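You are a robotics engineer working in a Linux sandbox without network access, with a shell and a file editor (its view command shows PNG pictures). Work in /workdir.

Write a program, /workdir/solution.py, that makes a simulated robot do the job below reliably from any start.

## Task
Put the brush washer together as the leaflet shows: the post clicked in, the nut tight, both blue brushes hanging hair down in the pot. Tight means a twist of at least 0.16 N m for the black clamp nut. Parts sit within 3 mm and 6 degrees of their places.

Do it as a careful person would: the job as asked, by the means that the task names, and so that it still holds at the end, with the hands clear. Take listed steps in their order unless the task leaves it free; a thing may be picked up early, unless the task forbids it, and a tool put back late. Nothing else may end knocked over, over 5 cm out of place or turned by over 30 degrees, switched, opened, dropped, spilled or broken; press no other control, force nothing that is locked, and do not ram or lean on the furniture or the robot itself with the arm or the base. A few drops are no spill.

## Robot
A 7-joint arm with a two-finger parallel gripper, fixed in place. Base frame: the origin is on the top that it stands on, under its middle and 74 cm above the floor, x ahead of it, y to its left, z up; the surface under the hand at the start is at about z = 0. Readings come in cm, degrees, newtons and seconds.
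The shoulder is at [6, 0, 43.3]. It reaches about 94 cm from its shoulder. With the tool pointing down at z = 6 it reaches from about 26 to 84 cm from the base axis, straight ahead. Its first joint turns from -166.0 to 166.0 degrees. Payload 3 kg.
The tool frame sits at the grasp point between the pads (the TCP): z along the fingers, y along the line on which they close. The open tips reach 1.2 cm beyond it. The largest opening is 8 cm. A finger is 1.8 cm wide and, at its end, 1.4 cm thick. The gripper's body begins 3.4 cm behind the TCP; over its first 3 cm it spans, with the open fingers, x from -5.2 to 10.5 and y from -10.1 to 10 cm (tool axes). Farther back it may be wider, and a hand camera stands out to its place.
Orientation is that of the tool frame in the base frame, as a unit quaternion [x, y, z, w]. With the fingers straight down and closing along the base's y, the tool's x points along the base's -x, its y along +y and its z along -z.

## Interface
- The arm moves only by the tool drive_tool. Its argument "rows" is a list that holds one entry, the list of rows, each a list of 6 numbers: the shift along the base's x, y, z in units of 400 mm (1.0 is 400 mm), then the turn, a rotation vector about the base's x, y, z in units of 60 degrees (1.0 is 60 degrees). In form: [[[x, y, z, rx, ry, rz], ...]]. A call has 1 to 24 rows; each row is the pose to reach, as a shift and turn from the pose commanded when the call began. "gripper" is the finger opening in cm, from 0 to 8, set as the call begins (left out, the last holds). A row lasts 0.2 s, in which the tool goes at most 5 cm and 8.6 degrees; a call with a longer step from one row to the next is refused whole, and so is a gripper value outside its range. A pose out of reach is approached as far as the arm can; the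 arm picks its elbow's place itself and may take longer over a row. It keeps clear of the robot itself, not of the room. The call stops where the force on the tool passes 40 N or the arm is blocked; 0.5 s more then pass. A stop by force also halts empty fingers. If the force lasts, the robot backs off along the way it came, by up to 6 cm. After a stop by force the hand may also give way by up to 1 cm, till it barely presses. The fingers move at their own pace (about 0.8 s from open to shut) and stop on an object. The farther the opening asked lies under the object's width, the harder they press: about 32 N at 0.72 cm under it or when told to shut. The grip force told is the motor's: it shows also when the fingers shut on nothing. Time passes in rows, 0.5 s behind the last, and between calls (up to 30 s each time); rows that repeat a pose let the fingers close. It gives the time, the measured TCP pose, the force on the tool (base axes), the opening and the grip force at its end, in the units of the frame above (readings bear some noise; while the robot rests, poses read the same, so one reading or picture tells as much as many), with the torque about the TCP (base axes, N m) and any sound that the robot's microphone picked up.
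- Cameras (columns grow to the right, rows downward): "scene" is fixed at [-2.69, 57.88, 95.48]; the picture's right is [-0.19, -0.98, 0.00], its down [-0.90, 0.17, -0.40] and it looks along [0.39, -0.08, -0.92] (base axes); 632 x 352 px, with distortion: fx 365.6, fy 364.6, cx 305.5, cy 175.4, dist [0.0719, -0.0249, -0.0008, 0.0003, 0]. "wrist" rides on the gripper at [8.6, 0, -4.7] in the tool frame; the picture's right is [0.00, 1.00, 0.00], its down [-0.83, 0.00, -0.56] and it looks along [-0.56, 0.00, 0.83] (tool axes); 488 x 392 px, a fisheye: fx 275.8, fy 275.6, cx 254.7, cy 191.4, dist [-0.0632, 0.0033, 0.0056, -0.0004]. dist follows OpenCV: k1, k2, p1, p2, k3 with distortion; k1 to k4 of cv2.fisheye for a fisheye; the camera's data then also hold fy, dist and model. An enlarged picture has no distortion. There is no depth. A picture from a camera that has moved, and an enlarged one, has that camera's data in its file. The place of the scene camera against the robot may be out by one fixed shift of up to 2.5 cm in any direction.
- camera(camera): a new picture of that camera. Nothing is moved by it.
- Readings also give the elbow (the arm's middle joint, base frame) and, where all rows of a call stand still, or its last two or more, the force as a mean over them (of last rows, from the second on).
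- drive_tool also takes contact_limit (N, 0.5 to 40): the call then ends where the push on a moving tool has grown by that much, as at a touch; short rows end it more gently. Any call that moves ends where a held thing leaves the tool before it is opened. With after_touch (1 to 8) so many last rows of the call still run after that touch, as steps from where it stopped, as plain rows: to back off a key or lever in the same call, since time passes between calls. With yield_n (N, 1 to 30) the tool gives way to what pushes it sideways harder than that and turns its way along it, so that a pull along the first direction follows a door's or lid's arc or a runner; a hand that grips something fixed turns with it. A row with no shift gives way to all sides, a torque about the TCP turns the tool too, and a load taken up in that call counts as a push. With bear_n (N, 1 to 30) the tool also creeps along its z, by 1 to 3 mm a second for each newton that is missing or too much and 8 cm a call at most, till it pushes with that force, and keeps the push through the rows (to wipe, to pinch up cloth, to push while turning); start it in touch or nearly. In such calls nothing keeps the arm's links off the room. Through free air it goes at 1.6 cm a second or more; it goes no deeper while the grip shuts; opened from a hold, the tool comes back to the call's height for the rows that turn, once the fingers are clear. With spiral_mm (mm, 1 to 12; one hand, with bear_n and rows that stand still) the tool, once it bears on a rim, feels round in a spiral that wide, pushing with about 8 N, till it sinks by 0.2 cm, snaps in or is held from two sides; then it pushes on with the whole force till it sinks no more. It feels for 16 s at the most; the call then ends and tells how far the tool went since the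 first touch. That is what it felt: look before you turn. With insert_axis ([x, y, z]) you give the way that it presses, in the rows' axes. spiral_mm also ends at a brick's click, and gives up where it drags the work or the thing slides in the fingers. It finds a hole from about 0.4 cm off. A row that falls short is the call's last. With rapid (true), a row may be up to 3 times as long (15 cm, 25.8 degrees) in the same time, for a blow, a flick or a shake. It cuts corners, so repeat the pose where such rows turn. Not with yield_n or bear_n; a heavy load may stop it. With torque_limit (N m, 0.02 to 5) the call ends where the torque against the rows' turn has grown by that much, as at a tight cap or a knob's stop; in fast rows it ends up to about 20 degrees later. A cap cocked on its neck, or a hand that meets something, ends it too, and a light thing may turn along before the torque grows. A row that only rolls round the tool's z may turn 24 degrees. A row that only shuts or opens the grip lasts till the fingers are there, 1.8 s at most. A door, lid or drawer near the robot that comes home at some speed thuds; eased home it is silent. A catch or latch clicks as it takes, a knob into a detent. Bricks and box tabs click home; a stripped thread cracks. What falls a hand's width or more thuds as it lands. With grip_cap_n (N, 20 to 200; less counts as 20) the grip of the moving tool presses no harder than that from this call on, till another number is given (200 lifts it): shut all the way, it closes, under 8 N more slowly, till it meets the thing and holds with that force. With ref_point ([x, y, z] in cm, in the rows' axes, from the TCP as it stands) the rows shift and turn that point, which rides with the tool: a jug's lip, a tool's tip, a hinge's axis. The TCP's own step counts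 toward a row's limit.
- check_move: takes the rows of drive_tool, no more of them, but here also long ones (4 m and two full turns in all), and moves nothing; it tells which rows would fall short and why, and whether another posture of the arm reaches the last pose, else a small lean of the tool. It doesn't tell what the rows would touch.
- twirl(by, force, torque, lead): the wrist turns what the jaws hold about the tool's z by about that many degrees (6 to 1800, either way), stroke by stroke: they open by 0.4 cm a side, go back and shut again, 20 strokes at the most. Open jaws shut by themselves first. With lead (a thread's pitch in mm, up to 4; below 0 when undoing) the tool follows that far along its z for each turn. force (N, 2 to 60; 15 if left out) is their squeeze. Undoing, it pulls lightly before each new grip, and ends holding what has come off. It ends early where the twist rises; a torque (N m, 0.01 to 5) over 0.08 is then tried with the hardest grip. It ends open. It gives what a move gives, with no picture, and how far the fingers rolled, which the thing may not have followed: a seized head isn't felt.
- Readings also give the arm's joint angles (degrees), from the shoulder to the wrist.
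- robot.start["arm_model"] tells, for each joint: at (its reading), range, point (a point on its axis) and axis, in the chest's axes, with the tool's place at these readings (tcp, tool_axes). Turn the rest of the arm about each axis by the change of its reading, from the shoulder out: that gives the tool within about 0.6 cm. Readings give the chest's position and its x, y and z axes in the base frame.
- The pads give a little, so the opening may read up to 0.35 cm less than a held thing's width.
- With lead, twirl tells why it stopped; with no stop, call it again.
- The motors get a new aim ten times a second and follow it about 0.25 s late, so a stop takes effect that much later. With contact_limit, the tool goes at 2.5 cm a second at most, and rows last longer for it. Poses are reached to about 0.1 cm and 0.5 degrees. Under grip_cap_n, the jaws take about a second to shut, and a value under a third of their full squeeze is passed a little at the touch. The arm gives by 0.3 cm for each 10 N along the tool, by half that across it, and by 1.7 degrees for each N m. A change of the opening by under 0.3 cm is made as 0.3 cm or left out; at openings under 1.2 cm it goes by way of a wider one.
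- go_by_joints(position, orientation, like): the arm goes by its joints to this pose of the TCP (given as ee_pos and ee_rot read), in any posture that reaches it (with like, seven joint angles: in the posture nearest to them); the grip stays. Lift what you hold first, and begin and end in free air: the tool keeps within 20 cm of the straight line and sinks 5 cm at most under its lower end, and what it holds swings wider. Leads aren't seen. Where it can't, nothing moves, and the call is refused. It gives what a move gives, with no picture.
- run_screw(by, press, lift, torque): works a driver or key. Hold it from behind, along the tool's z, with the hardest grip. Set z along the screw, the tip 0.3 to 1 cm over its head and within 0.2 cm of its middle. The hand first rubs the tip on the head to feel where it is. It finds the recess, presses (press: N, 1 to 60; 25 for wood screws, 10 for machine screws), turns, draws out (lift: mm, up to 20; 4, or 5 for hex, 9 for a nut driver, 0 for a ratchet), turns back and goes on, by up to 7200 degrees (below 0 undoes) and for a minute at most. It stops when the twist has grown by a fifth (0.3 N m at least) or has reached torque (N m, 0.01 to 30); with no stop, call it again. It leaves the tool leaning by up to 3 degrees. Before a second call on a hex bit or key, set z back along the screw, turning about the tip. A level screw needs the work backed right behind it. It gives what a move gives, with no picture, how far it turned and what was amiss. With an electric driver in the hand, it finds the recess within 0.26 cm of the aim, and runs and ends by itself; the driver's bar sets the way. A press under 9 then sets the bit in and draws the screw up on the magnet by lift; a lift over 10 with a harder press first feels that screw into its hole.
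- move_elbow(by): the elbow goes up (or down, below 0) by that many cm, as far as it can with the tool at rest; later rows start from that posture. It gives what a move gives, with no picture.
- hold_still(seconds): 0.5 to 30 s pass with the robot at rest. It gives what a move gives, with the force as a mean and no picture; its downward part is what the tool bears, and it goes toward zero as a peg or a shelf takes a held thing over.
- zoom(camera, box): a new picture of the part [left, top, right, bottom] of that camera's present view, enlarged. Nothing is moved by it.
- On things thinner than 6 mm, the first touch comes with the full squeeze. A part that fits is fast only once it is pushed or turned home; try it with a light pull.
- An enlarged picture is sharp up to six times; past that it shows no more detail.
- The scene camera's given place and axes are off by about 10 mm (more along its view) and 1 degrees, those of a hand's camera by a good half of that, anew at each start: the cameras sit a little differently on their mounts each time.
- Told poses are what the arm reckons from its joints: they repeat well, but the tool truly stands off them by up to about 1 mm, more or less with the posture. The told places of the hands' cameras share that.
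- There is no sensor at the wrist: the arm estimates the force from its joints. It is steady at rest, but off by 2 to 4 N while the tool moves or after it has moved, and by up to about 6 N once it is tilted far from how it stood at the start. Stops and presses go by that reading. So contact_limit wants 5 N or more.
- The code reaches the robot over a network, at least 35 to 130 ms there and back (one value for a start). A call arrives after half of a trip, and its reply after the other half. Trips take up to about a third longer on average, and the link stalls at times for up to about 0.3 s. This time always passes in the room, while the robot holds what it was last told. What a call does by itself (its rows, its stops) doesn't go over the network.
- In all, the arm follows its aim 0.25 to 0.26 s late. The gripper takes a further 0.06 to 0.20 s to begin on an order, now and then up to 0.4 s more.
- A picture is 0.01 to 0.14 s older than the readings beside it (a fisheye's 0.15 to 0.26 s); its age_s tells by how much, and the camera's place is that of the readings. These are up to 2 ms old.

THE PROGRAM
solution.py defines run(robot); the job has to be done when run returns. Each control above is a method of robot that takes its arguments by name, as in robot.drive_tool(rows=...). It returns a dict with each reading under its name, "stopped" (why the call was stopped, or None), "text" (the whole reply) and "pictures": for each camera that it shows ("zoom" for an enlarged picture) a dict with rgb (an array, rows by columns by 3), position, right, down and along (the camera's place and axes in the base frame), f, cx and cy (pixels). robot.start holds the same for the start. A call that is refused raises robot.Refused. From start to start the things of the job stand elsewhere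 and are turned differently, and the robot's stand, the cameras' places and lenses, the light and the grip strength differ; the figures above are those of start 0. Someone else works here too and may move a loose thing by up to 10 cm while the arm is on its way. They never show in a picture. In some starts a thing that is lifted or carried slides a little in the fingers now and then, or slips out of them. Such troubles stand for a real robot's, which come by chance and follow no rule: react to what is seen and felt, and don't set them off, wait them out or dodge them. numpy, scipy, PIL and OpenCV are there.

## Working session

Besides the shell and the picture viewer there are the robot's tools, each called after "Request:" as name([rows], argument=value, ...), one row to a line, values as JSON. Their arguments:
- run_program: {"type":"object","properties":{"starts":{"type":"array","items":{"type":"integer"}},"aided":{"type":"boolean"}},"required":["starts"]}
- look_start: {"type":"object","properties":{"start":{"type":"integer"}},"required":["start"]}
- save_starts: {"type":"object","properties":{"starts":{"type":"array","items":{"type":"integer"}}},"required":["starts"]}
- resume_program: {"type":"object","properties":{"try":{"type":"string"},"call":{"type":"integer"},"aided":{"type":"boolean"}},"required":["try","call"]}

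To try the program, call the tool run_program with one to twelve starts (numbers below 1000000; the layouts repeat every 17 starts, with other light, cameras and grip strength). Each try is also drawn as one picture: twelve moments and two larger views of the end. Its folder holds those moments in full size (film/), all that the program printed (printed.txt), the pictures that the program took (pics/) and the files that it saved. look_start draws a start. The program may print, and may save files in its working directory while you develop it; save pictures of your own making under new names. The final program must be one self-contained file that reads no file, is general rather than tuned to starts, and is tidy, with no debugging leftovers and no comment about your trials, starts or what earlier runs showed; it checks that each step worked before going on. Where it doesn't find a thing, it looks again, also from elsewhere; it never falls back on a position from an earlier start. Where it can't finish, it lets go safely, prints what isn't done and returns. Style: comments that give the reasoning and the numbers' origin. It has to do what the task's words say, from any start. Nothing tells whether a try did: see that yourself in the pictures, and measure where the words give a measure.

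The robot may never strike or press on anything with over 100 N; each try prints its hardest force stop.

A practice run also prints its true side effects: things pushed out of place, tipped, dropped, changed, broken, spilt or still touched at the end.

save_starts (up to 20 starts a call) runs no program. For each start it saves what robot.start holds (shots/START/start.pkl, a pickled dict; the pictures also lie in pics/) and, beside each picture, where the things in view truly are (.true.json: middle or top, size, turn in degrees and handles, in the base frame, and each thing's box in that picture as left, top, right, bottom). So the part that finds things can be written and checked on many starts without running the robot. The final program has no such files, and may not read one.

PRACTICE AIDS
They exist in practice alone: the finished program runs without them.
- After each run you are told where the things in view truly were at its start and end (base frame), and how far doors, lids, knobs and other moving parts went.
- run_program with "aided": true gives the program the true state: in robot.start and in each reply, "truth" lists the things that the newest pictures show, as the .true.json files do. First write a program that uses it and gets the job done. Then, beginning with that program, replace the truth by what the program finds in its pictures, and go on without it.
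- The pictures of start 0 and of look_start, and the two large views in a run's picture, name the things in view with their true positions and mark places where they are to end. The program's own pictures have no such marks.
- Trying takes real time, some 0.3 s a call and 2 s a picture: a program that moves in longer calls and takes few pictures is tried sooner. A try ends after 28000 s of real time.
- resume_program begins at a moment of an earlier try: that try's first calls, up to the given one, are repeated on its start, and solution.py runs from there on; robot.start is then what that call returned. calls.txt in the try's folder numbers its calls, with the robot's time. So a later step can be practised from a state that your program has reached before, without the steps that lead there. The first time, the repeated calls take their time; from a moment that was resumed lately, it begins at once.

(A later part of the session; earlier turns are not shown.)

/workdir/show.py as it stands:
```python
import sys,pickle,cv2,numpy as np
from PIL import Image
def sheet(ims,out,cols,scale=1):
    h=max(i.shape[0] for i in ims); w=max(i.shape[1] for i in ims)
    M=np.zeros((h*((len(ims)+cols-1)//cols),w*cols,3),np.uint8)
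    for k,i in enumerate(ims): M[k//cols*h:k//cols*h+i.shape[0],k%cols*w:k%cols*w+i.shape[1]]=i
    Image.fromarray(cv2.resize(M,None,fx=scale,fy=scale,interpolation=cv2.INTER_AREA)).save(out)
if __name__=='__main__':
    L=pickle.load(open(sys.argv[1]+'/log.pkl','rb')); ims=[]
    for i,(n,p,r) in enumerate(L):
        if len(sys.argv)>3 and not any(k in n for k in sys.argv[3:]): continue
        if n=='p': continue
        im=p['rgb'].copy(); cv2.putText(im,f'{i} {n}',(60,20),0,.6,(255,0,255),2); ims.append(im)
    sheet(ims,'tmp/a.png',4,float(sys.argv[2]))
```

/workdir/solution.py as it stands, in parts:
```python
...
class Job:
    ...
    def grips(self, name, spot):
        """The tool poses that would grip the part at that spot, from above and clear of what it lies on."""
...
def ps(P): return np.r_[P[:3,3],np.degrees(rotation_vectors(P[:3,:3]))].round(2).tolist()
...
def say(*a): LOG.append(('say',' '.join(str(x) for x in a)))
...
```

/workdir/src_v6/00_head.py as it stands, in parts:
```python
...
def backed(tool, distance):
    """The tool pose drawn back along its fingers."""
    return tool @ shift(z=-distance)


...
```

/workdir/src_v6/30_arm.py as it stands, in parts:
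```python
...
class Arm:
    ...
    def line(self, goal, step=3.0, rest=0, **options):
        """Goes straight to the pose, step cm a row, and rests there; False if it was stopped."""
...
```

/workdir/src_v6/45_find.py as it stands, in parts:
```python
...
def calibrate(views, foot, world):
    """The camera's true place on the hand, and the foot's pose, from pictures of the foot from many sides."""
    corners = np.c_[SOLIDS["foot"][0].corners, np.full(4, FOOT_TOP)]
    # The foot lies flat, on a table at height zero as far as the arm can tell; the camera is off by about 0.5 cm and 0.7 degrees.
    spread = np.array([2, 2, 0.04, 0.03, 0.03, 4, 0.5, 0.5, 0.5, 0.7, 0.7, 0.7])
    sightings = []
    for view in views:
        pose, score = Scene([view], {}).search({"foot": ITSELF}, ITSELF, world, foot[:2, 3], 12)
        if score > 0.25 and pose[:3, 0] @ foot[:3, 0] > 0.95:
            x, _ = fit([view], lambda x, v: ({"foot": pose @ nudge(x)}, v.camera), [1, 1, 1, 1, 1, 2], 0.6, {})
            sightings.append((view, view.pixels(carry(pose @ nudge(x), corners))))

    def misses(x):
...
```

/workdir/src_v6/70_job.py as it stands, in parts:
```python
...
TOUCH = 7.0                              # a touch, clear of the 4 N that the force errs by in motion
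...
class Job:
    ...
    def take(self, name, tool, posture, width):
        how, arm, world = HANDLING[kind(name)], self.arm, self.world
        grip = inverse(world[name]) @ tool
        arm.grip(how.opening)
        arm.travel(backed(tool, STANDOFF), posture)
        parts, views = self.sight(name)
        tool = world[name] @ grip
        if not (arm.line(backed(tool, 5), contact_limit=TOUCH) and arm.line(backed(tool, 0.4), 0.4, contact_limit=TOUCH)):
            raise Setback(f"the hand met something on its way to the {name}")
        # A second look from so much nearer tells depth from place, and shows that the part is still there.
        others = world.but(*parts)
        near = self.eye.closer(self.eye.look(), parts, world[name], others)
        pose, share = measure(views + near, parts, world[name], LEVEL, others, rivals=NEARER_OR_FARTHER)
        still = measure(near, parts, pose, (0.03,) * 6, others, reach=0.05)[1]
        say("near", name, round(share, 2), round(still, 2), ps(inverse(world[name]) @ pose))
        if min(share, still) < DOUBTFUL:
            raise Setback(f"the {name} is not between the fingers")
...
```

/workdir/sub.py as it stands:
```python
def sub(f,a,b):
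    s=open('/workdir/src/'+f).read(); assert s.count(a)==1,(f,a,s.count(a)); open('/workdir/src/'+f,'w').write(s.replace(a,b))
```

```bash
cd /workdir; sed -n 290,540p src/70_job.py; cat dev_log.py dev_run_job.py dev_run_drop.py
```

```text
    # ---- setting down

    def way_to(self, name, places):
        """Which of the places the held part is best brought to, and the hand's pose and posture above it."""
        hold = self.arm.held[name]
        cost, choice, posture = self.ways_in(name, hold, places, self.arm.joints)
        if np.isinf(cost):
            raise Setback(f"the {name} can't be brought to its place as it is held")
        return choice, raised(places[choice] @ inverse(hold), HANDLING[kind(name)].entry + HOVER), posture

    def vantage(self, above, posture):
        """If the hand and its load would hide the washer there: a pose and posture near by that show it."""
        if self.survey.washer_in_sight(above) > IN_SIGHT + 3:
            return []
        tools = [shift(*carry(turn(z=azimuth), (out, 0, up))) @ above
                 for azimuth in ANY_SPIN for out in (7, 13) for up in (-7, 0, 6)]
        costs, postures = self.planner.rate([[tool] for tool in tools], posture, self.arm.width,
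                                            load=self.arm.load + (0, 0, 0, 2))
        for i in np.flatnonzero(np.isfinite(costs)):
            seen = self.survey.washer_in_sight(tools[i])
            costs[i] += 0.1 * gap(tools[i], above) - 0.15 * min(seen, 50) if seen > IN_SIGHT + 3 else np.inf
        say("vantage", round(costs.min(), 1), (tools[costs.argmin()] - above)[:3, 3].round(), self.survey.washer_in_sight(tools[costs.argmin()]))
        return [(tools[costs.argmin()], postures[costs.argmin()])] if np.isfinite(costs.min()) else []

    def settle(self, name, place):
        """Sets the held part down from above the place, which is a function since the washer may shift.

        Where it meets a rim it is lifted and tried beside: rubbing round would drag the washer along."""
        how, arm = HANDLING[kind(name)], self.arm

        def goal(height, x=0.0, y=0.0):
            return shift(x * how.catch, y * how.catch, height) @ place() @ inverse(arm.held[name])

        # It stops once on the way, since a part that has slid in the fingers comes down sooner.
        arm.line(goal(how.entry + 1.2), 1.0, rest=1, contact_limit=2 * TOUCH)
        self.observe()
        # Steering from where the hand truly stands takes out what the arm falls short by.
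        arm.aim = arm.pose
        for probe in PROBES:
            arm.line(goal(how.entry + 0.3, *probe), 1.0, rest=1, contact_limit=2 * TOUCH)
            if name == "hanger":
                # It swings up in the fingers before a touch is felt, so its square hole has to catch by itself.
                if arm.line(goal(1.1, *probe), 0.15, contact_limit=TOUCH):
                    arm.wobble(goal(0.35, *probe), 0.17)
                    say("wobble", arm.reply["stopped"], arm.force)
            touched = not arm.line(goal(-0.2 if name == "hanger" else -0.6, *probe), 0.15, contact_limit=TOUCH)
            say("lower", touched, round(arm.pose[2, 3] - goal(0)[2, 3], 2), ps(inverse(goal(0)) @ arm.pose), arm.force)
            # The long parts may give way in the fingers, so the hand's height alone proves nothing for them.
            if how.swing > 2:
                self.observe()
            if self.is_in(name, place(), 0.8):
                return
            rise = goal(how.entry + 0.3)[2, 3] - arm.pose[2, 3]
            if not touched or rise < 0 or name == "hanger":
                break
            arm.line(raised(arm.pose, rise), 0.5)
            self.check_hold(self.eye.look())
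        raise Setback(f"the {name} did not go into its place")

    def insert(self, name):
        """Carries the held part to the washer and sets it in."""
        arm, world, seats = self.arm, self.world, self.seats(name)
        self.lift(name)
        choice, above, posture = self.way_to(name, world["foot"] @ seats)
        for stop in self.vantage(above, posture) + [(above, posture)]:
            if self.well_gripped():
                arm.travel(*stop)
                self.observe()
        if not self.well_gripped():
            raise Setback(f"the {name} has slid out of its grip")
        self.settle(name, lambda: world["foot"] @ seats[choice])

    def set_aside(self, name, places):
        """Puts the held part down in one of the places."""
        self.lift(name)
        choice, above, posture = self.way_to(name, places)
        self.arm.travel(above, posture)
        self.check_hold(self.eye.look())
        self.settle(name, lambda: places[choice])
        self.let_go(name)
        self.world[name] = places[choice]

    def put_back(self, name):
        """Returns the held part to where it was taken from or, failing that, lowers it onto a free spot."""
        arm = self.arm
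        if self.hold_seen:
            with suppress(Setback):
                self.set_aside(name, [self.origin])
        if arm.held:
            with suppress(Setback):
                self.lift(name)
                # High enough for the longest part, however it hangs.
                above, slant = raised(self.free_spot(name), 18), shift(*-arm.pose[:3, 3]) @ arm.pose
                arm.go([above @ turn(z=yaw) @ slant for yaw in ANY_SPIN])
        if arm.held:
            arm.line(raised(arm.aim, self.world.table - arm.aim[2, 3]), 0.4, contact_limit=TOUCH)
            self.let_go(name)

    def let_go(self, name):
        """Opens the fingers and, if they are close to anything, draws them straight back."""
        arm = self.arm
        self.world.update(arm.carried)
        arm.held = {}
        arm.grip(max(arm.opening, HANDLING[kind(name)].opening))
        if self.planner.room(arm.pose[None], finger_balls(arm.width))[0] < HOVER:
            arm.line(backed(arm.aim, STANDOFF), 1.5)

    # ---- fastening

    def press_home(self):
        """Presses the post down ever harder, till it clicks."""
        arm = self.arm
        touch, resting = arm.aim, arm.force[2]
        # The arm gives by 0.3 cm for each 10 N, and the click takes 25 N at the most.
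        for depth in np.arange(0.3, 2.6, 0.15):
            if "snap" in arm.heard or arm.force[2] - resting > 30 or not arm.line(raised(touch, -depth), 0.1, rest=2):
                break
        say("press", arm.heard.strip(), arm.force, round(depth, 2))
        arm.line(raised(arm.aim, arm.pose[2, 3] - arm.aim[2, 3]), 0.2)
        if "snap" not in arm.heard:
            raise Setback("the post did not click in")

    def tighten(self):
        """Screws down the nut that sits on the stud, with the hand upright."""
        arm, how = self.arm, HANDLING["nut"]
        spot = how.spots[0][1] * UP
        upright = shift(*carry(arm.pose @ arm.held.pop("nut"), spot)) @ fingers_down(heading(arm.pose))
        if tilt(inverse(upright) @ arm.pose) > 2 or gap(upright, arm.pose) > 0.2:
            arm.grip(how.opening)
            arm.line(upright, 0.5, rest=1)
        seated = carry(self.world["foot"] @ SEAT["nut"], spot)[2]
        # It has six turns to go, and one call of the twirl makes at least two.
        rolled = 0
        for _ in range(6):
            reply = arm.note(self.robot.twirl(by=1800, force=15, torque=TWIST, lead=10 * PITCH))
            arm.aim = arm.pose
            say("twirl", reply["fingers rolled"], reply["stopped"], round(arm.pose[2, 3] - seated, 2), ps(inverse(upright) @ arm.pose))
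            if reply["stopped"] and "twist" not in reply["stopped"]:
                raise Setback(f"the nut could not be turned ({reply['stopped']})")
            # A twist that rises sooner than that is believed only if a fresh try gets no further.
            rolled += reply["fingers rolled"]
            if reply["stopped"] and (rolled > 5 * 360 or reply["fingers rolled"] < 15):
                return
            # Over many strokes the hand lags behind the nut, and would lose its hold on it.
            arm.line(raised(arm.pose, seated + 0.3 - arm.pose[2, 3]), 0.3, contact_limit=TOUCH)
        raise Setback("the nut did not come tight")

    # ---- the whole

    def assemble(self, name):
        """Brings the part from wherever it is to its seat, fastens it and lets it go."""
        # Even a part that falls straight into its seat is taken again and set down properly.
        self.set_in.discard(name)
        if not self.arm.held:
            self.fetch(name)
        # A post or nut that is in already may be fast there, and is not pulled at.
        if name not in ("post", "nut") or not self.is_in(name, self.world["foot"] @ self.seat(name), 0.5):
            self.insert(name)
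        if name == "post":
            self.press_home()
        if name == "nut":
            self.tighten()
        self.set_in.add(name)
        self.let_go(name)

    def confirm(self, name):
        """Counts the part as mounted if it is seen, from all round, to sit in its seat."""
        seat = self.seat(name) @ (DROOP if name == "hanger" else ITSELF)
        if self.survey.examine(name, self.world["foot"] @ seat) < DOUBTFUL or not self.sits(name):
            raise Setback(f"the {name} does not sit as it should")
        # The nut has drawn the hanger level, and turned it as far as the play of its square hole allows.
        if name == "nut":
            self.mounted["hanger"] = SEAT["hanger"]
            if self.survey.examine("hanger", self.world["foot"] @ SEAT["hanger"]) > LIKELY:
                self.mounted["hanger"] = inverse(self.world["foot"]) @ self.world["hanger"]
            if tilt(self.mounted["hanger"]) > 3:
                self.set_in.discard(name)
                raise Setback("the nut does not clamp the hanger")
        self.mounted[name] = inverse(self.world["foot"]) @ self.world[name]
        self.survey.set_foot(self.world["foot"])

    def recover(self, name, attempt):
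        """A part in the hand is tried twice more and then put back.  With the hand empty, it is looked for anew."""
        if self.arm.held and (attempt % 3 == 0 or not self.well_gripped()):
            self.put_back(name)
        if not self.arm.held:
            last = self.missing.setdefault(name, self.world.get(name, self.arm.pose))
            self.let_go(name)
            self.survey.locate(name, last, self.seat(name))
            del self.missing[name]

    def mount(self, name, attempt):
        if attempt:
            self.recover(name, attempt)
        if not (attempt and name in self.world and self.sits(name)):
            self.assemble(name)
        self.confirm(name)
        # A brush that hung there before may have been jolted out.
        for other in [other for other in self.mounted if other != name and kind(other) == kind(name)]:
            del self.mounted[other]
            self.confirm(other)

    def carry_out(self):
        """Works through the steps, each as often as it needs, till all are done or one has no attempts left."""
        attempts = Counter()
        while todo := ["table"] * (not self.survey.ground) + [name for name in ORDER if name not in self.mounted]:
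            step = todo[0]
            if attempts[step] == ATTEMPTS:
                return
            say("==", step, attempts[step])
            try:
                if step == "table":
                    self.survey.begin()
                else:
                    self.mount(step, attempts[step])
            except Setback as setback:
                print(f"Setback: {setback}.")
                say("setback", setback)
            attempts[step] += 1

    def withdraw(self):
        """Puts down whatever is still held, and takes the hand well clear."""
        arm, anyway = self.arm, suppress(Setback, self.robot.Refused)
        for name in list(arm.held):
            with anyway:
                self.put_back(name)
        with anyway:
            arm.go([self.survey.high_up(min(self.survey.azimuth(arm.pose) + offset, LEFTMOST))
                    for offset in (0, 30, -30)])


def run(robot):
    job = Job(robot)
    try:
        job.carry_out()
    except robot.Refused as refusal:
        print(f"The robot refused a call: {refusal}")
    finally:
        job.withdraw()
    left = [name for name in ORDER if name not in job.mounted]
    print(f"Not done: {', '.join(left)} not mounted." if left else "The brush washer is put together.")
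# ---------------------------------------------------------------- development log
import pickle, time, traceback, sys
DROP=[]; SEED=0
LOG = []; TRUTH = []; STATE = []
def ps(P): return np.r_[P[:3,3],np.degrees(rotation_vectors(P[:3,:3]))].round(2).tolist()
class Tap:
    def __init__(s, r): s.r=r; s.start=r.start; s.Refused=r.Refused; s.n=0; s.job=None
    def __getattr__(s, k):
        f=getattr(s.r,k)
        def g(**kw):
            if DROP and k=='go_by_joints' and s.job.arm.held and (name:=list(s.job.arm.held)[0]) in DROP:
              s.rnd=s.__dict__.get('rnd') or np.random.default_rng(int(s.start['ee_pos'][0]*100)%9973+SEED)
              if s.rnd.random()<.6:
                DROP.remove(name); to=np.array(kw['position'])-s.job.arm.aim[:3,3]; to*=min(s.rnd.uniform(.1,.7),14/np.linalg.norm(to)); sp=s.rnd.normal(0,5,3)
                s.r.drive_tool(rows=[[[*(to*q/40),*(sp*q/60)] for q in (1/3,2/3,1)]]); s.n+=1
                s.r.drive_tool(rows=[[[0.]*6]*4],gripper=min(s.job.arm.width+1.5,8)); s.n+=1; say('DROP',name)
                return s.drive_tool(rows=[[[0.]*6]],gripper=0)
            o=f(**kw); s.n+=1
            if 'truth' in o: TRUTH.append((s.n,o['truth']))
            LOG.append(('call',s.n,k,{a:b for a,b in kw.items() if a!='rows'},{a:b for a,b in o.items() if a not in('pictures','truth')}))
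            if s.job: STATE.append((s.n,dict(s.job.world),dict(s.job.arm.held)))
            return o
        return g
VIEWS=[]
_vi=View.__init__
def _v(self,picture,tool,mount,width):
    _vi(self,picture,tool,mount,width)
    if sys._getframe(1).f_code.co_name=="would_see": return
    self.id=len(VIEWS); VIEWS.append(({**picture,'rgb':cv2.imencode('.png',picture['rgb'])[1]},tool,width,None)); LOG.append(('view',self.id))
View.__init__=_v
_me=measure
def measure(views,parts,pose,spread,things,frame=None,reach=0.3,rivals=(),enough=0.8):
    o=_me(views,parts,pose,spread,things,frame,reach,rivals,enough); LOG.append(('measure',[v.id for v in views],dict(parts),pose,np.array(spread),dict(things),frame,reach,o)); return o
_se=Scene.search
def _s(self,parts,resting,world,middle,reach,grain=0.5):
    o=_se(self,parts,resting,world,middle,reach,grain); LOG.append(('search',[v.id for v,_ in self.views],dict(parts),resting,dict(self.screens),middle,reach,grain,None,o)); return o
Scene.search=_s
def say(*a): LOG.append(('say',' '.join(str(x) for x in a)))
def dump(eye,world): pickle.dump(dict(log=LOG,views=VIEWS,truth=TRUTH,state=STATE,mount=eye.mount,told=eye.told,world=dict(world),table=world.table),open('log.pkl','wb'))
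_run=run; _ji=Job.__init__
def _j(s,robot): _ji(s,robot); robot.job=s
Job.__init__=_j
def run(robot):
    robot=Tap(robot); t0=time.process_time()
    try: _run(robot)
    except Exception as e: say(traceback.format_exc()); print(repr(e))
    say('cpu',round(time.process_time()-t0)); dump(robot.job.eye,robot.job.world)
_run=run; _ji=Job.__init__
def _j(s,robot): _ji(s,robot); robot.job=s
Job.__init__=_j
def run(robot):
    robot=Tap(robot); t0=time.process_time()
    try: _run(robot)
    except Exception as e: say(traceback.format_exc()); print(repr(e))
    say('cpu',round(time.process_time()-t0)); dump(robot.job.eye,robot.job.world)
DROP=["hanger","nut","brush 1","brush 2"]; SEED=5
```

```bash
cd /workdir; cat > mkfinal.sh <<'E'
cd /workdir; cat src/*.py | grep -v '^ *say(' > solution.py; python -c "import ast;ast.parse(open('/workdir/solution.py').read())"; awk 'length>120{print FILENAME": "FNR": "length}' solution.py; grep -n 'say(\|ps(' solution.py | grep -v 'grips(\|slips('; wc -l solution.py
E
sh mkfinal.sh; cat score.py; cat sub.py; ls runs | tail -3
```

```text
solution.py: 943: 130
solution.py: 1553: 122
1839 solution.py
# score.py 'RUNglob': true end state from the logs of aided runs
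import sys; sys.path.insert(0,'.')
from ev import *
for r in sorted(glob.glob('runs/'+sys.argv[1])):
    try: d=pickle.load(open(r+'/log.pkl','rb'))
    except Exception as e: print(r,'no log'); continue
    last={}
    for n,t in d['truth']:
        b=[x for x in things(t) if 'wash brush' in x['name']]
        for x in things(t):
            if 'wash brush' not in x['name']: last[x['name']]=x
        if len(b)==2: last['b']=b
    g=lambda k:[x for n,x in last.items() if NAME[k] in n][0]
    S=[e[1] for e in d['log'] if e[0]=='say']; clock=[e[4]['clock'] for e in d['log'] if e[0]=='call' and 'clock' in e[4]][-1]
    o=''; bad=False
    if last:
      ft=g('foot'); yaw=ft['yaw']+180*(np.cos(np.radians(ft['yaw']-heading(d['world']['foot'])))<0); F=shift(*ft['centre'][:2],0)@turn(z=yaw)
      for k in('pot','sieve','post','hanger','nut'):
        x=g(k); e=np.linalg.norm(carry(inverse(F@SEAT[k]),x['centre'])-MID[k]); o+=f" {k[:3]} {e:.2f}"+('/%d'%x['tilt'] if x['tilt'] else ''); bad|=e>.3 or x['tilt']>5
      o+=' y%d'%((g('hanger')['yaw']-yaw+90)%180-90)
      for x in last.get('b',[]):
        e=min(np.linalg.norm(carry(inverse(F@SEAT['hanger']),x['centre'])-(a,b,1)) for a,b in HOLES); o+=f' b {e:.2f}'+('/%d'%x['tilt'] if x['tilt'] else ''); bad|=e>.55 or x['tilt']>5
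    print(r[5:].replace('start',''),'BAD' if bad else 'ok ',o,'%ds'%clock,S[-1],'|',' ; '.join(s[8:60] for s in S if s.startswith('setback')),'|',' '.join(s.split()[1] for s in S if s.startswith('slip')))
def sub(f,a,b):
    s=open('/workdir/src/'+f).read(); assert s.count(a)==1,(f,a,s.count(a)); open('/workdir/src/'+f,'w').write(s.replace(a,b))
028_start305
028_start306
028_start307
```

```bash
cd /workdir; python - <<'E'
from sub import sub
sub('45_find.py',"""    # The foot lies flat, on a table at height zero as far as the arm can tell; the camera is off by about 0.5 cm and 0.7 degrees.
""","""    # The foot lies flat on the table, at height zero; the camera is off by about 0.5 cm and 0.7 degrees.
""")
sub('70_job.py',"""        if not (arm.line(backed(tool, 5), contact_limit=TOUCH) and arm.line(backed(tool, 0.4), 0.4, contact_limit=TOUCH)):
""","""        if not all(arm.line(backed(tool, back), step, contact_limit=TOUCH) for back, step in ((5, 3.0), (0.4, 0.4))):
""")
E
sh mkfinal.sh
```

```text
1839 solution.py
```

Request:
run_program(starts=[400,401])

```text
start 400: the program ran to its end; ended at 742 s after 444 calls; force stops 0; side effects: none; picture: runs/029_start400/film.png
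truly, at the start (base frame, cm): brush washer foot middle [49.2, 24.0, 0.9], turned -7.0 degrees; steel rinsing pot middle [64.1, 4.8, 3.0], turned -165.0 degrees; rinsing sieve middle [81.9, 7.0, 3.5], turned -5.0 degrees; red brush hanger middle [18.8, 24.4, 0.5], turned -32.0 degrees; blue wash brush middle [66.5, 36.1, 1.6], turned 69.0 degrees; blue wash brush middle [68.2, 40.6, 1.6], turned 69.0 degrees; square washer post middle [32.9, 19.4, 7.3], turned -21.0 degrees; black clamp nut middle [34.5, 11.2, 0.7], turned -174.0 degrees
truly, at the end (base frame, cm): brush washer foot middle [49.2, 24.0, 0.9], turned -7.0 degrees; steel rinsing pot middle [51.7, 23.6, 4.0], turned -142.0 degrees; rinsing sieve middle [51.6, 23.6, 4.9], turned 19.0 degrees; red brush hanger middle [47.7, 24.1, 12.3], turned -8.0 degrees; blue wash brush middle [51.8, 25.4, 12.8], turned 157.0 degrees; blue wash brush middle [51.3, 21.5, 12.8], turned 81.0 degrees; square washer post middle [43.7, 24.6, 7.1], turned -8.0 degrees; black clamp nut middle [43.8, 24.6, 13.5], turned 114.0 degrees
The brush washer is put together.

start 401: the program ran to its end; ended at 809 s after 531 calls; force stops 0; side effects: none; picture: runs/029_start401/film.png
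truly, at the start (base frame, cm): brush washer foot middle [20.4, 47.3, 0.9], turned 162.0 degrees; steel rinsing pot middle [7.1, 31.8, 3.0], turned -73.0 degrees; rinsing sieve middle [41.7, 32.3, 3.5], turned -136.0 degrees; red brush hanger middle [5.2, 76.0, 0.5], turned -63.0 degrees; blue wash brush middle [24.4, 27.8, 1.6], turned -24.0 degrees; blue wash brush middle [28.8, 25.9, 1.6], turned -24.0 degrees; square washer post middle [3.0, 62.4, 7.3], turned -117.0 degrees; black clamp nut middle [16.2, 61.1, 0.7], turned -178.0 degrees; double brush rest middle [26.3, 26.3, 0.8], turned -114.0 degrees
truly, at the end (base frame, cm): brush washer foot middle [20.4, 47.3, 0.9], turned 162.0 degrees; steel rinsing pot middle [17.9, 48.1, 4.0], turned -90.0 degrees; rinsing sieve middle [18.0, 48.1, 4.9], turned -92.0 degrees; red brush hanger middle [21.8, 46.9, 12.3], turned 161.0 degrees; blue wash brush middle [17.4, 46.3, 12.8], turned -7.0 degrees; blue wash brush middle [18.8, 50.0, 12.8], turned -10.0 degrees; square washer post middle [25.6, 45.6, 7.1], turned -108.0 degrees; black clamp nut middle [25.6, 45.6, 13.5], turned 134.0 degrees
Setback: the sieve slipped out of the fingers.
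The brush washer is put together.
```

```bash
cd /workdir; ls runs | tail -3; cp solution.py tmp/solution_clean_v6.py; cat runs/029_start401/printed.txt; ls runs/029_start401
```

```text
028_start307
029_start400
029_start401
Setback: the sieve slipped out of the fingers.
The brush washer is put together.
calls.txt
film
film.png
pics
printed.txt
solution.py
```

View /workdir/runs/029_start401/film.png

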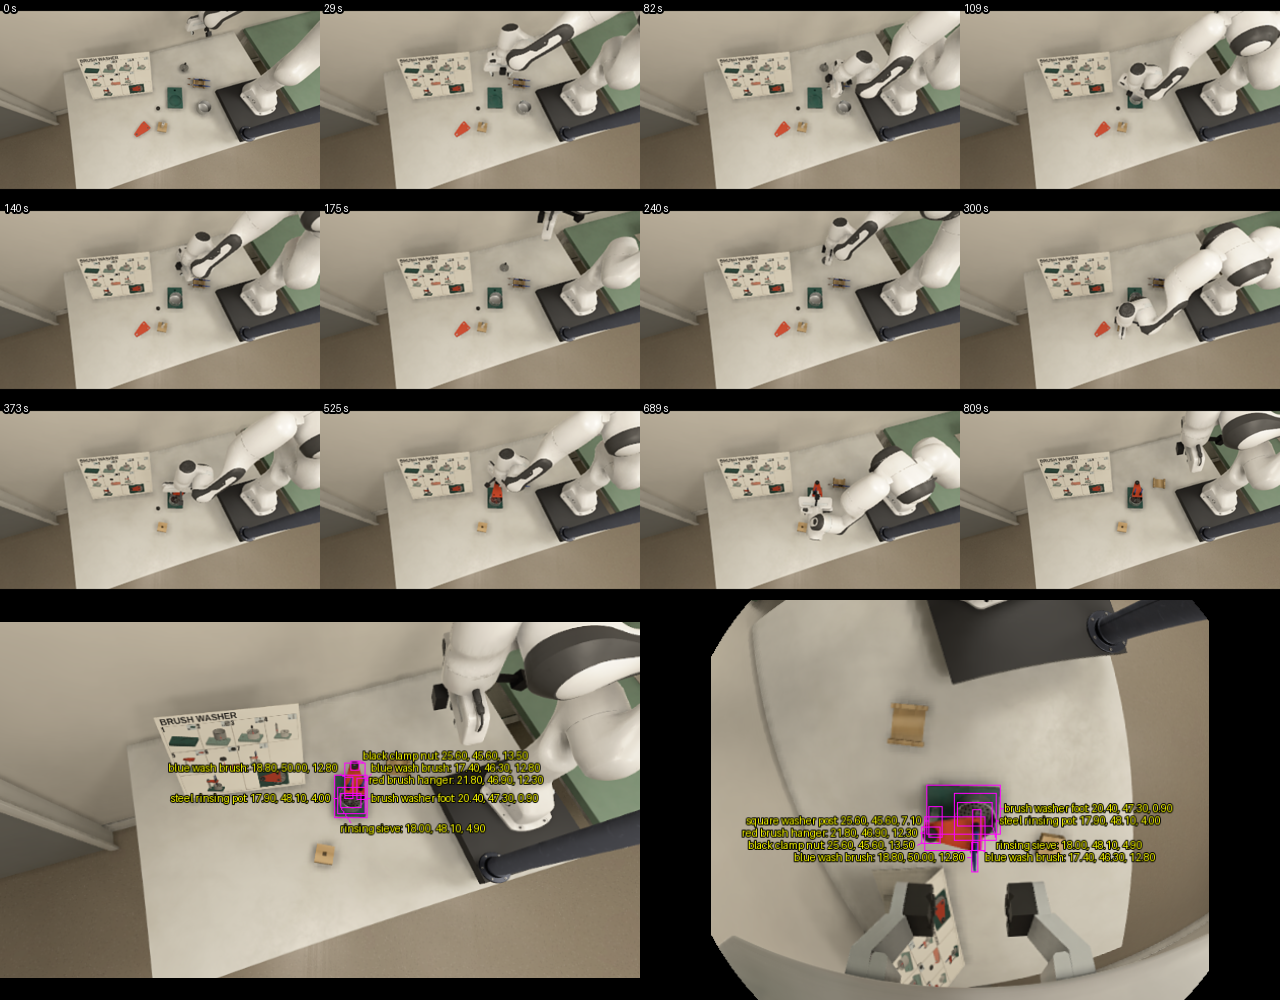

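```bash
cd /workdir; cat ev.py; cat tmp/t31.py; cat vv.py; python score.py '028*'
```

```text
# ev.py RUN [keys]: says with the true error of the held part (tool frame) and of the foot
import sys; sys.path.insert(0,'.')
from dev_v import *
NAME={'pot':'rinsing pot','sieve':'sieve','post':'post','hanger':'hanger','nut':'nut','brush':'wash brush','foot':'washer foot','block':'block'}
MID={'pot':(0,0,3),'sieve':(0,0,3.5),'post':(0,0,5.3),'hanger':(4.05,0,.5),'nut':(0,0,.65),'brush':(0,0,0),'foot':(0,0,.9),'block':(0,0,1)}
def things(t): return (t['things'] if isinstance(t,dict) else t) or []
def true_of(t,name,est):
    c=[x for x in things(t) if NAME[kind(name)] in x['name']]
    return min(c,key=lambda x:np.linalg.norm(np.array(x['centre'])-est)) if c else None
def tool(o):
    P=shift(*o['ee_pos']); P[:3,:3]=Rotation.from_quat(o['ee_rot']).as_matrix(); return P
def f(a): return '('+' '.join('%.2f'%x for x in a)+')'
def walk(d):
    T=dict(d['truth']); S={n:(w,h) for n,w,h in d['state']}; P=None; n=0; v=-1
    for e in d['log']:
        if e[0]=='view': v=e[1]
        if e[0]=='call':
            n=e[1]
            if 'ee_pos' in e[4]: P=tool(e[4])
        yield e,n,v,P,T.get(n),S.get(n+1,S.get(n,({},{})))
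if __name__=='__main__':
  for r in sorted(glob.glob('/workdir/runs/'+sys.argv[1])):
    d=pickle.load(open(r+'/log.pkl','rb')); print('#',r.split('/')[-1],'table %.2f'%d['table']); keys=sys.argv[2:]; lo,hi=0,1e9
    if keys and keys[0][0].isdigit(): lo,hi=map(int,keys.pop(0).split('-'))
    for e,n,v,P,t,(w,h) in walk(d):
        if e[0]=='say' and lo<=n<=hi and (not keys or any(e[1].startswith(k) for k in keys)):
            o=''
            for name,hold in h.items():
                est=carry(P@hold,MID[kind(name)]); x=true_of(t,name,est)
                if x: o+=' H'+f(P[:3,:3].T@(est-x['centre']))+' t%d'%x['tilt']
            if 'foot' in w and e[1][:4] in('foot','lowe'):
                x=true_of(t,'foot',0)
                if x: o+=' F'+f(np.r_[(w['foot'][:3,3]-x['centre'])[:2],(heading(w['foot'])-x['yaw']+90)%180-90])
            print(n,f'v{v}',re.sub(r'(?<=\d),','',e[1][:150]) if (re:=__import__('re')) else '',o)
import sys,time; sys.path.insert(0,'.')
from dev_v import *
def say(*a): print(*a)
import dev_v; dev_v.say=say
class Rob:
    Refused=Exception
    def __init__(s,k): s.start=pickle.load(open(f'shots/{k}/start.pkl','rb'))
def job_at(run,n,k=16):
    R=Run(run); J=Job(Rob(k)); w,h=[(w,h) for m,w,h in R.state if m==n][0]
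    J.world.update(w); J.world.table=R.table; J.eye.mount[:]=R.mount
    o=[e[4] for e in R.log if e[0]=='call' and e[1]<=n and 'ee_pos' in e[4]][-1]; J.arm.note(o)
    w0=[w for m,w,h in R.state if 'unknown' not in w and 'sieve' in w][0]
    J.survey.ground=[np.r_[p[:2,3],R.table] for k_,p in w0.items() if k_ not in('robot','leaflet','wall','rest')]
    for p in ORDER:
        if p in w and J.survey.on_washer(w[p]): J.mounted[p]=inverse(w['foot'])@w[p]
    return J,R
if __name__=='__main__':
    J,R=job_at(sys.argv[1],int(sys.argv[2])); name=sys.argv[3]; J.mounted.pop(name,None)
    print({k:ps(v)[:3].round(1).tolist() for k,v in J.world.items()}); P=J.world[name]; print(P.round(2)); how=HANDLING[kind(name)]
    T=J.grips(name,how.spots[int(sys.argv[4])]); pl=J.planner
    for t in T:
        mv=np.array([backed(t,STANDOFF),t,raised(t,how.entry+HOVER)])
        c,po=pl.rate([mv],J.arm.joints,how.opening,(name,'block','rest'))
        pose=J.world.pop(name); c2=J.ways_in(name,inverse(t)@pose,J.world['foot']@J.seats(name),po[0])[0]; J.world[name]=pose
        print(t[:3,2].round(2),t[:3,0].round(2),'hand',pl.room(mv,HAND_BALLS).round(1),'fing',pl.room(mv,finger_balls(how.opening),(name,'block','rest','table')).round(1),c.round(1),round(c2,1))
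# vv.py RUN view-ids... : draws the last measured outlines on those views
import sys; sys.path.insert(0,'.')
from dev_v import *
R=Run(sys.argv[1]); ims=[]; k=float(sys.argv[2]); cols=int(sys.argv[3])
for a in sys.argv[4:]:
    i=int(a.rstrip('r')); v=R.V[i]; im=cv2.resize(v.picture['rgb'],None,fx=k*488/v.size[0],fy=k*488/v.size[0],interpolation=cv2.INTER_CUBIC)
    if not a.endswith('r'):
      for e in R.log:
        if e[0]=='measure' and i in e[1]:
            im=draw(v,{n:e[8][0]@at for n,at in e[2].items()},e[5],k*488/v.size[0],im=im,col=(255,0,255) if 'foot' not in e[2] else (255,255,0))
    cv2.putText(im,str(i),(5,20),0,.6,(255,0,255),2); ims.append(im[:int(k*488)])
sheet(ims,'tmp/a.png',cols)
028_300 BAD  pot 0.03 sie 0.03 pos 0.05 han 0.03 nut 0.07 y-1 b 32.61/90 b 32.75/90 1418s cpu 255 | the hanger slipped out of the fingers ; the nut slipped out of the fingers ; the nut did not go into its place ; the brush 1 slipped out of the fingers ; the hand met something on its way to the brush 1 ; the hand met something on its way to the brush 1 ; the hand met something on its way to the brush 1 ; the hand met something on its way to the brush 1 ; the hand met something on its way to the brush 1 ; the hand met something on its way to the brush 1 ; the hand met something on its way to the brush 1 ; the hand met something on its way to the brush 1 ; the hand met something on its way to the brush 1 | hanger
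028_301 BAD  pot 0.11 sie 0.11 pos 0.08 han 0.08/180 nut 0.10 y0 b 0.05 b 0.25 1035s cpu 183 | the hanger slipped out of the fingers ; the nut slipped out of the fingers ; the brush 1 can't be brought to its place as it is h ; the brush 1 can't be brought to its place as it is h ; the brush 1 can't be brought to its place as it is h ; the brush 2 slipped out of the fingers | hanger brush
028_302 BAD  pot 0.07 sie 0.11 pos 0.03 han 29.09 nut 28.49 y13 b 27.39/90 b 28.84/90 854s cpu 279 | the sieve is not between the fingers ; the hanger slipped out of the fingers ; the hanger can't be gripped where it is ; the hanger can't be gripped where it is ; the hanger can't be gripped where it is ; the hanger can't be gripped where it is ; the hanger can't be gripped where it is ; the hanger can't be gripped where it is ; the hanger can't be gripped where it is ; the hanger can't be gripped where it is ; the hanger can't be gripped where it is | 
028_303 BAD  pot 0.13 sie 0.17 pos 0.10 han 0.31/5 nut 19.63/180 y0 b 27.89/90 b 28.33/90 2006s cpu 633 | the pot has moved ; the nut slipped out of the fingers ; the nut can't be gripped where it is ; the nut can't be gripped where it is ; the nut can't be gripped where it is ; the nut can't be gripped where it is ; the nut can't be gripped where it is ; the nut can't be gripped where it is ; the nut can't be gripped where it is ; the nut can't be gripped where it is ; the nut can't be gripped where it is | nut
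028_304 BAD  pot 0.17 sie 0.17 pos 0.05 han 0.41/7 nut 0.16/173 y0 b 26.47/90 b 27.58/90 4927s cpu 500 | the hanger slipped out of the fingers ; the nut slipped out of the fingers ; the nut did not come tight ; the nut did not come tight ; the nut did not come tight ; the nut did not come tight ; the nut did not come tight ; the nut did not come tight ; the nut did not come tight ; the nut did not come tight ; the nut did not come tight | 
028_305 BAD  pot 0.11 sie 0.02 pos 0.06 han 0.40/7 nut 0.16/173 y0 b 20.47/90 b 23.25/90 2621s cpu 1007 | the hanger slipped out of the fingers ; the nut slipped out of the fingers ; the nut did not come tight ; the nut is not where it was ; the nut has moved ; the nut can't be gripped where it is ; the nut can't be gripped where it is ; the nut can't be gripped where it is ; the nut can't be gripped where it is ; the nut is not where it was ; the nut can't be gripped where it is | hanger
028_306 ok   pot 0.10 sie 0.05 pos 0.02 han 0.03 nut 0.05 y-1 b 0.21 b 0.18 1173s cpu 212 | the hanger slipped out of the fingers ; the nut slipped out of the fingers ; the brush 1 slipped out of the fingers ; the fingers closed to 0.0 cm on the brush 2 ; the brush 2 slipped out of the fingers | brush brush brush brush brush brush brush brush brush
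028_307 BAD  pot 0.16 sie 0.13 pos 0.05 han 0.31/5 nut 24.10/180 y0 b 28.53/90 b 31.52/90 2752s cpu 1047 | the hand met something on its way to the pot ; the sieve slipped out of the fingers ; the hanger slipped out of the fingers ; the nut slipped out of the fingers ; the nut can't be gripped where it is ; the nut can't be gripped where it is ; the nut can't be gripped where it is ; the nut can't be gripped where it is ; the nut can't be gripped where it is ; the nut can't be gripped where it is ; the nut can't be gripped where it is ; the nut can't be gripped where it is ; the nut can't be gripped where it is | 
```

```bash
cd /workdir; cat dev_v.py | head -50; for s in 303 304 305 307; do python ev.py 028_start$s 0-9999 DROP examine setback == | awk '/DROP nut/{p=1} p' | head -14 | cut -c1-150; echo; done
```

```text
import pickle,glob,sys
for f in sorted(glob.glob('/workdir/src/*.py')): exec(compile(open(f).read(),f,'exec'))
from show import sheet
np.set_printoptions(precision=3,suppress=True,linewidth=200)
RM=Rotation.from_matrix(np.c_[[0,1,0],[-.8273,0,-.5617],[-.5617,0,.8273]]).as_matrix()
M0=shift(8.58,0,-4.75); M0[:3,:3]=RM
def views_of(L,mount):
    out=[]; last=None
    for n,p,r in L:
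        if p['rgb'].shape[1]!=488: out.append(None); continue
        if 'dist' in p or last is None or np.abs(last[:3,3]-r['ee_pos']).max()>0.02:
            last=shift(*r['ee_pos']); last[:3,:3]=Rotation.from_matrix(np.c_[p['right'],p['down'],p['along']]).as_matrix()@RM.T
        out.append(View(p,last,mount,r['width']))
    return out
def draw(v,poses,things={},k=1.5,hand=False,im=None,col=(255,0,255)):
    if im is None: im=cv2.resize(v.picture['rgb'],None,fx=k,fy=k,interpolation=cv2.INTER_CUBIC)
    P=[carry(pose,v.outline(n,pose,{**things,**poses})[0]) for n,pose in poses.items()]
    if hand: P+=[carry(v.tool,s.edges(UP,.15)[0]) for s in v.hand]
    if P:
      for u in v.pixels(np.concatenate(P)):
        if np.abs(u).max()<5000: cv2.circle(im,tuple(int(round(a)) for a in ((u+.5)*k-.5)*8),7,col,-1,cv2.LINE_AA,3)
    return im
def load(r): return pickle.load(open(glob.glob(f'/workdir/runs/{r}*')[0]+'/log.pkl','rb'))
def ps(P): return np.r_[P[:3,3],np.degrees(rotation_vectors(P[:3,:3]))].round(3)
class Lazy:
    def __init__(s,R): s.R=R; s.c={}
    def __len__(s): return len(s.R.views)
    def __getitem__(s,i):
        if i not in s.c:
            p,t,w,h=s.R.views[i]
            if p['rgb'].ndim<3: p={**p,'rgb':cv2.imdecode(p['rgb'],1)}
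            s.c[i]=View(p,t,s.R.mount,w)
        return s.c[i]
class Run:
    def __init__(s,r):
        d=load(r); s.__dict__.update(d); s.V=Lazy(s)
        s.w=World(); s.w.update(s.world); s.w.table=s.table
305 v112 DROP nut  H(0.04 -0.01 -0.14) t6
308 v112 setback the nut slipped out of the fingers 
308 v112 == nut 1 
342 v123 examine nut 0.56 [0.15 -0.19 1.36 179.99 -0.03 0.01] 
439 v162 setback the nut can't be gripped where it is 
439 v162 == nut 2 
471 v173 examine nut 0.62 [0.02 0.03 -0.09 0.04 -0.01 0.03] 
567 v212 setback the nut can't be gripped where it is 
567 v212 == nut 3 
599 v223 examine nut 0.57 [0.01 -0.0 -0.09 0.02 0.0 0.02] 
695 v262 setback the nut can't be gripped where it is 
695 v262 == nut 4 
727 v273 examine nut 0.6 [0.03 0.0 -0.08 0.04 -0.01 0.01] 
823 v312 setback the nut can't be gripped where it is 

334 v120 DROP nut  H(0.00 0.05 -0.09) t0
337 v120 setback the nut slipped out of the fingers 
337 v120 == nut 1 
371 v131 examine nut 0.57 [0.03 -0.1 -0.17 -5.25 -0.84 -0.15] 
417 v145 setback the nut did not come tight 
417 v145 == nut 2 
466 v160 examine nut 0.64 [-0.02 -0.02 -0.07 0.0 0.0 0.0] 
493 v166 setback the nut did not come tight 
493 v166 == nut 3 
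544 v181 examine nut 0.57 [-0.02 -0.02 -0.05 0.01 0.0 -0.0] 
572 v187 setback the nut did not come tight 
572 v187 == nut 4 
622 v202 examine nut 0.61 [-0.01 -0.01 -0.06 0.01 0.02 -0.0] 
650 v208 setback the nut did not come tight 

317 v117 DROP nut  H(-0.01 -0.00 -0.09) t11
320 v117 setback the nut slipped out of the fingers 
320 v117 == nut 1 
353 v128 examine nut 0.5 [0.12 -0.61 1.41 31.35 -109.15 -109.12] 
366 v134 examine nut 0.62 [4.13 -1.33 7.2 -84.88 -35.31 -35.31] 
378 v139 examine nut 0.44 [-0.02 -0.0 -0.02 -0.01 0.01 0.0] 
390 v144 examine nut 0.6 [6.94 2.94 8.17 3.42 -117.56 -3.57] 
402 v149 examine nut 0.36 [0.05 -0.03 0.61 -0.09 1.23 0.02] 
447 v161 setback the nut did not come tight 
447 v161 == nut 2 
495 v176 examine nut 0.6 [7.27 -3.16 -4.45 119.0 -135.05 -0.0] 
507 v181 examine nut 0.43 [-0.01 -0.0 -0.01 0.01 0.01 -0.0] 
520 v187 examine nut 0.66 [5.37 -0.79 7.94 3.17 -139.04 -4.29] 
532 v192 examine nut 0.58 [16.83 -4.28 12.81 -21.23 67.41 94.75] 

459 v165 DROP nut  H(0.01 -0.02 -0.06) t0
462 v165 setback the nut slipped out of the fingers 
462 v165 == nut 1 
497 v176 examine nut 0.49 [-0.02 0.16 -0.17 3.91 0.77 -0.42] 
511 v182 examine nut 0.48 [-5.79 -0.0 7.37 -0.0 123.37 0.0] 
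523 v187 examine nut 0.63 [3.51 -8.66 -13.4 -63.5 -8.31 -7.99] 
523 v187 setback the nut can't be gripped where it is 
523 v187 == nut 2 
556 v198 examine nut 0.52 [0.01 -0.32 0.27 -21.56 2.53 23.14] 
570 v204 examine nut 0.6 [-6.21 1.06 7.51 -8.01 132.83 -8.37] 
582 v209 examine nut 0.59 [7.6 -8.98 -12.46 -24.9 -37.85 -6.93] 
582 v209 setback the nut can't be gripped where it is 
582 v209 == nut 3 
615 v220 examine nut 0.53 [0.11 -0.72 0.52 -56.53 19.22 41.49] 
```

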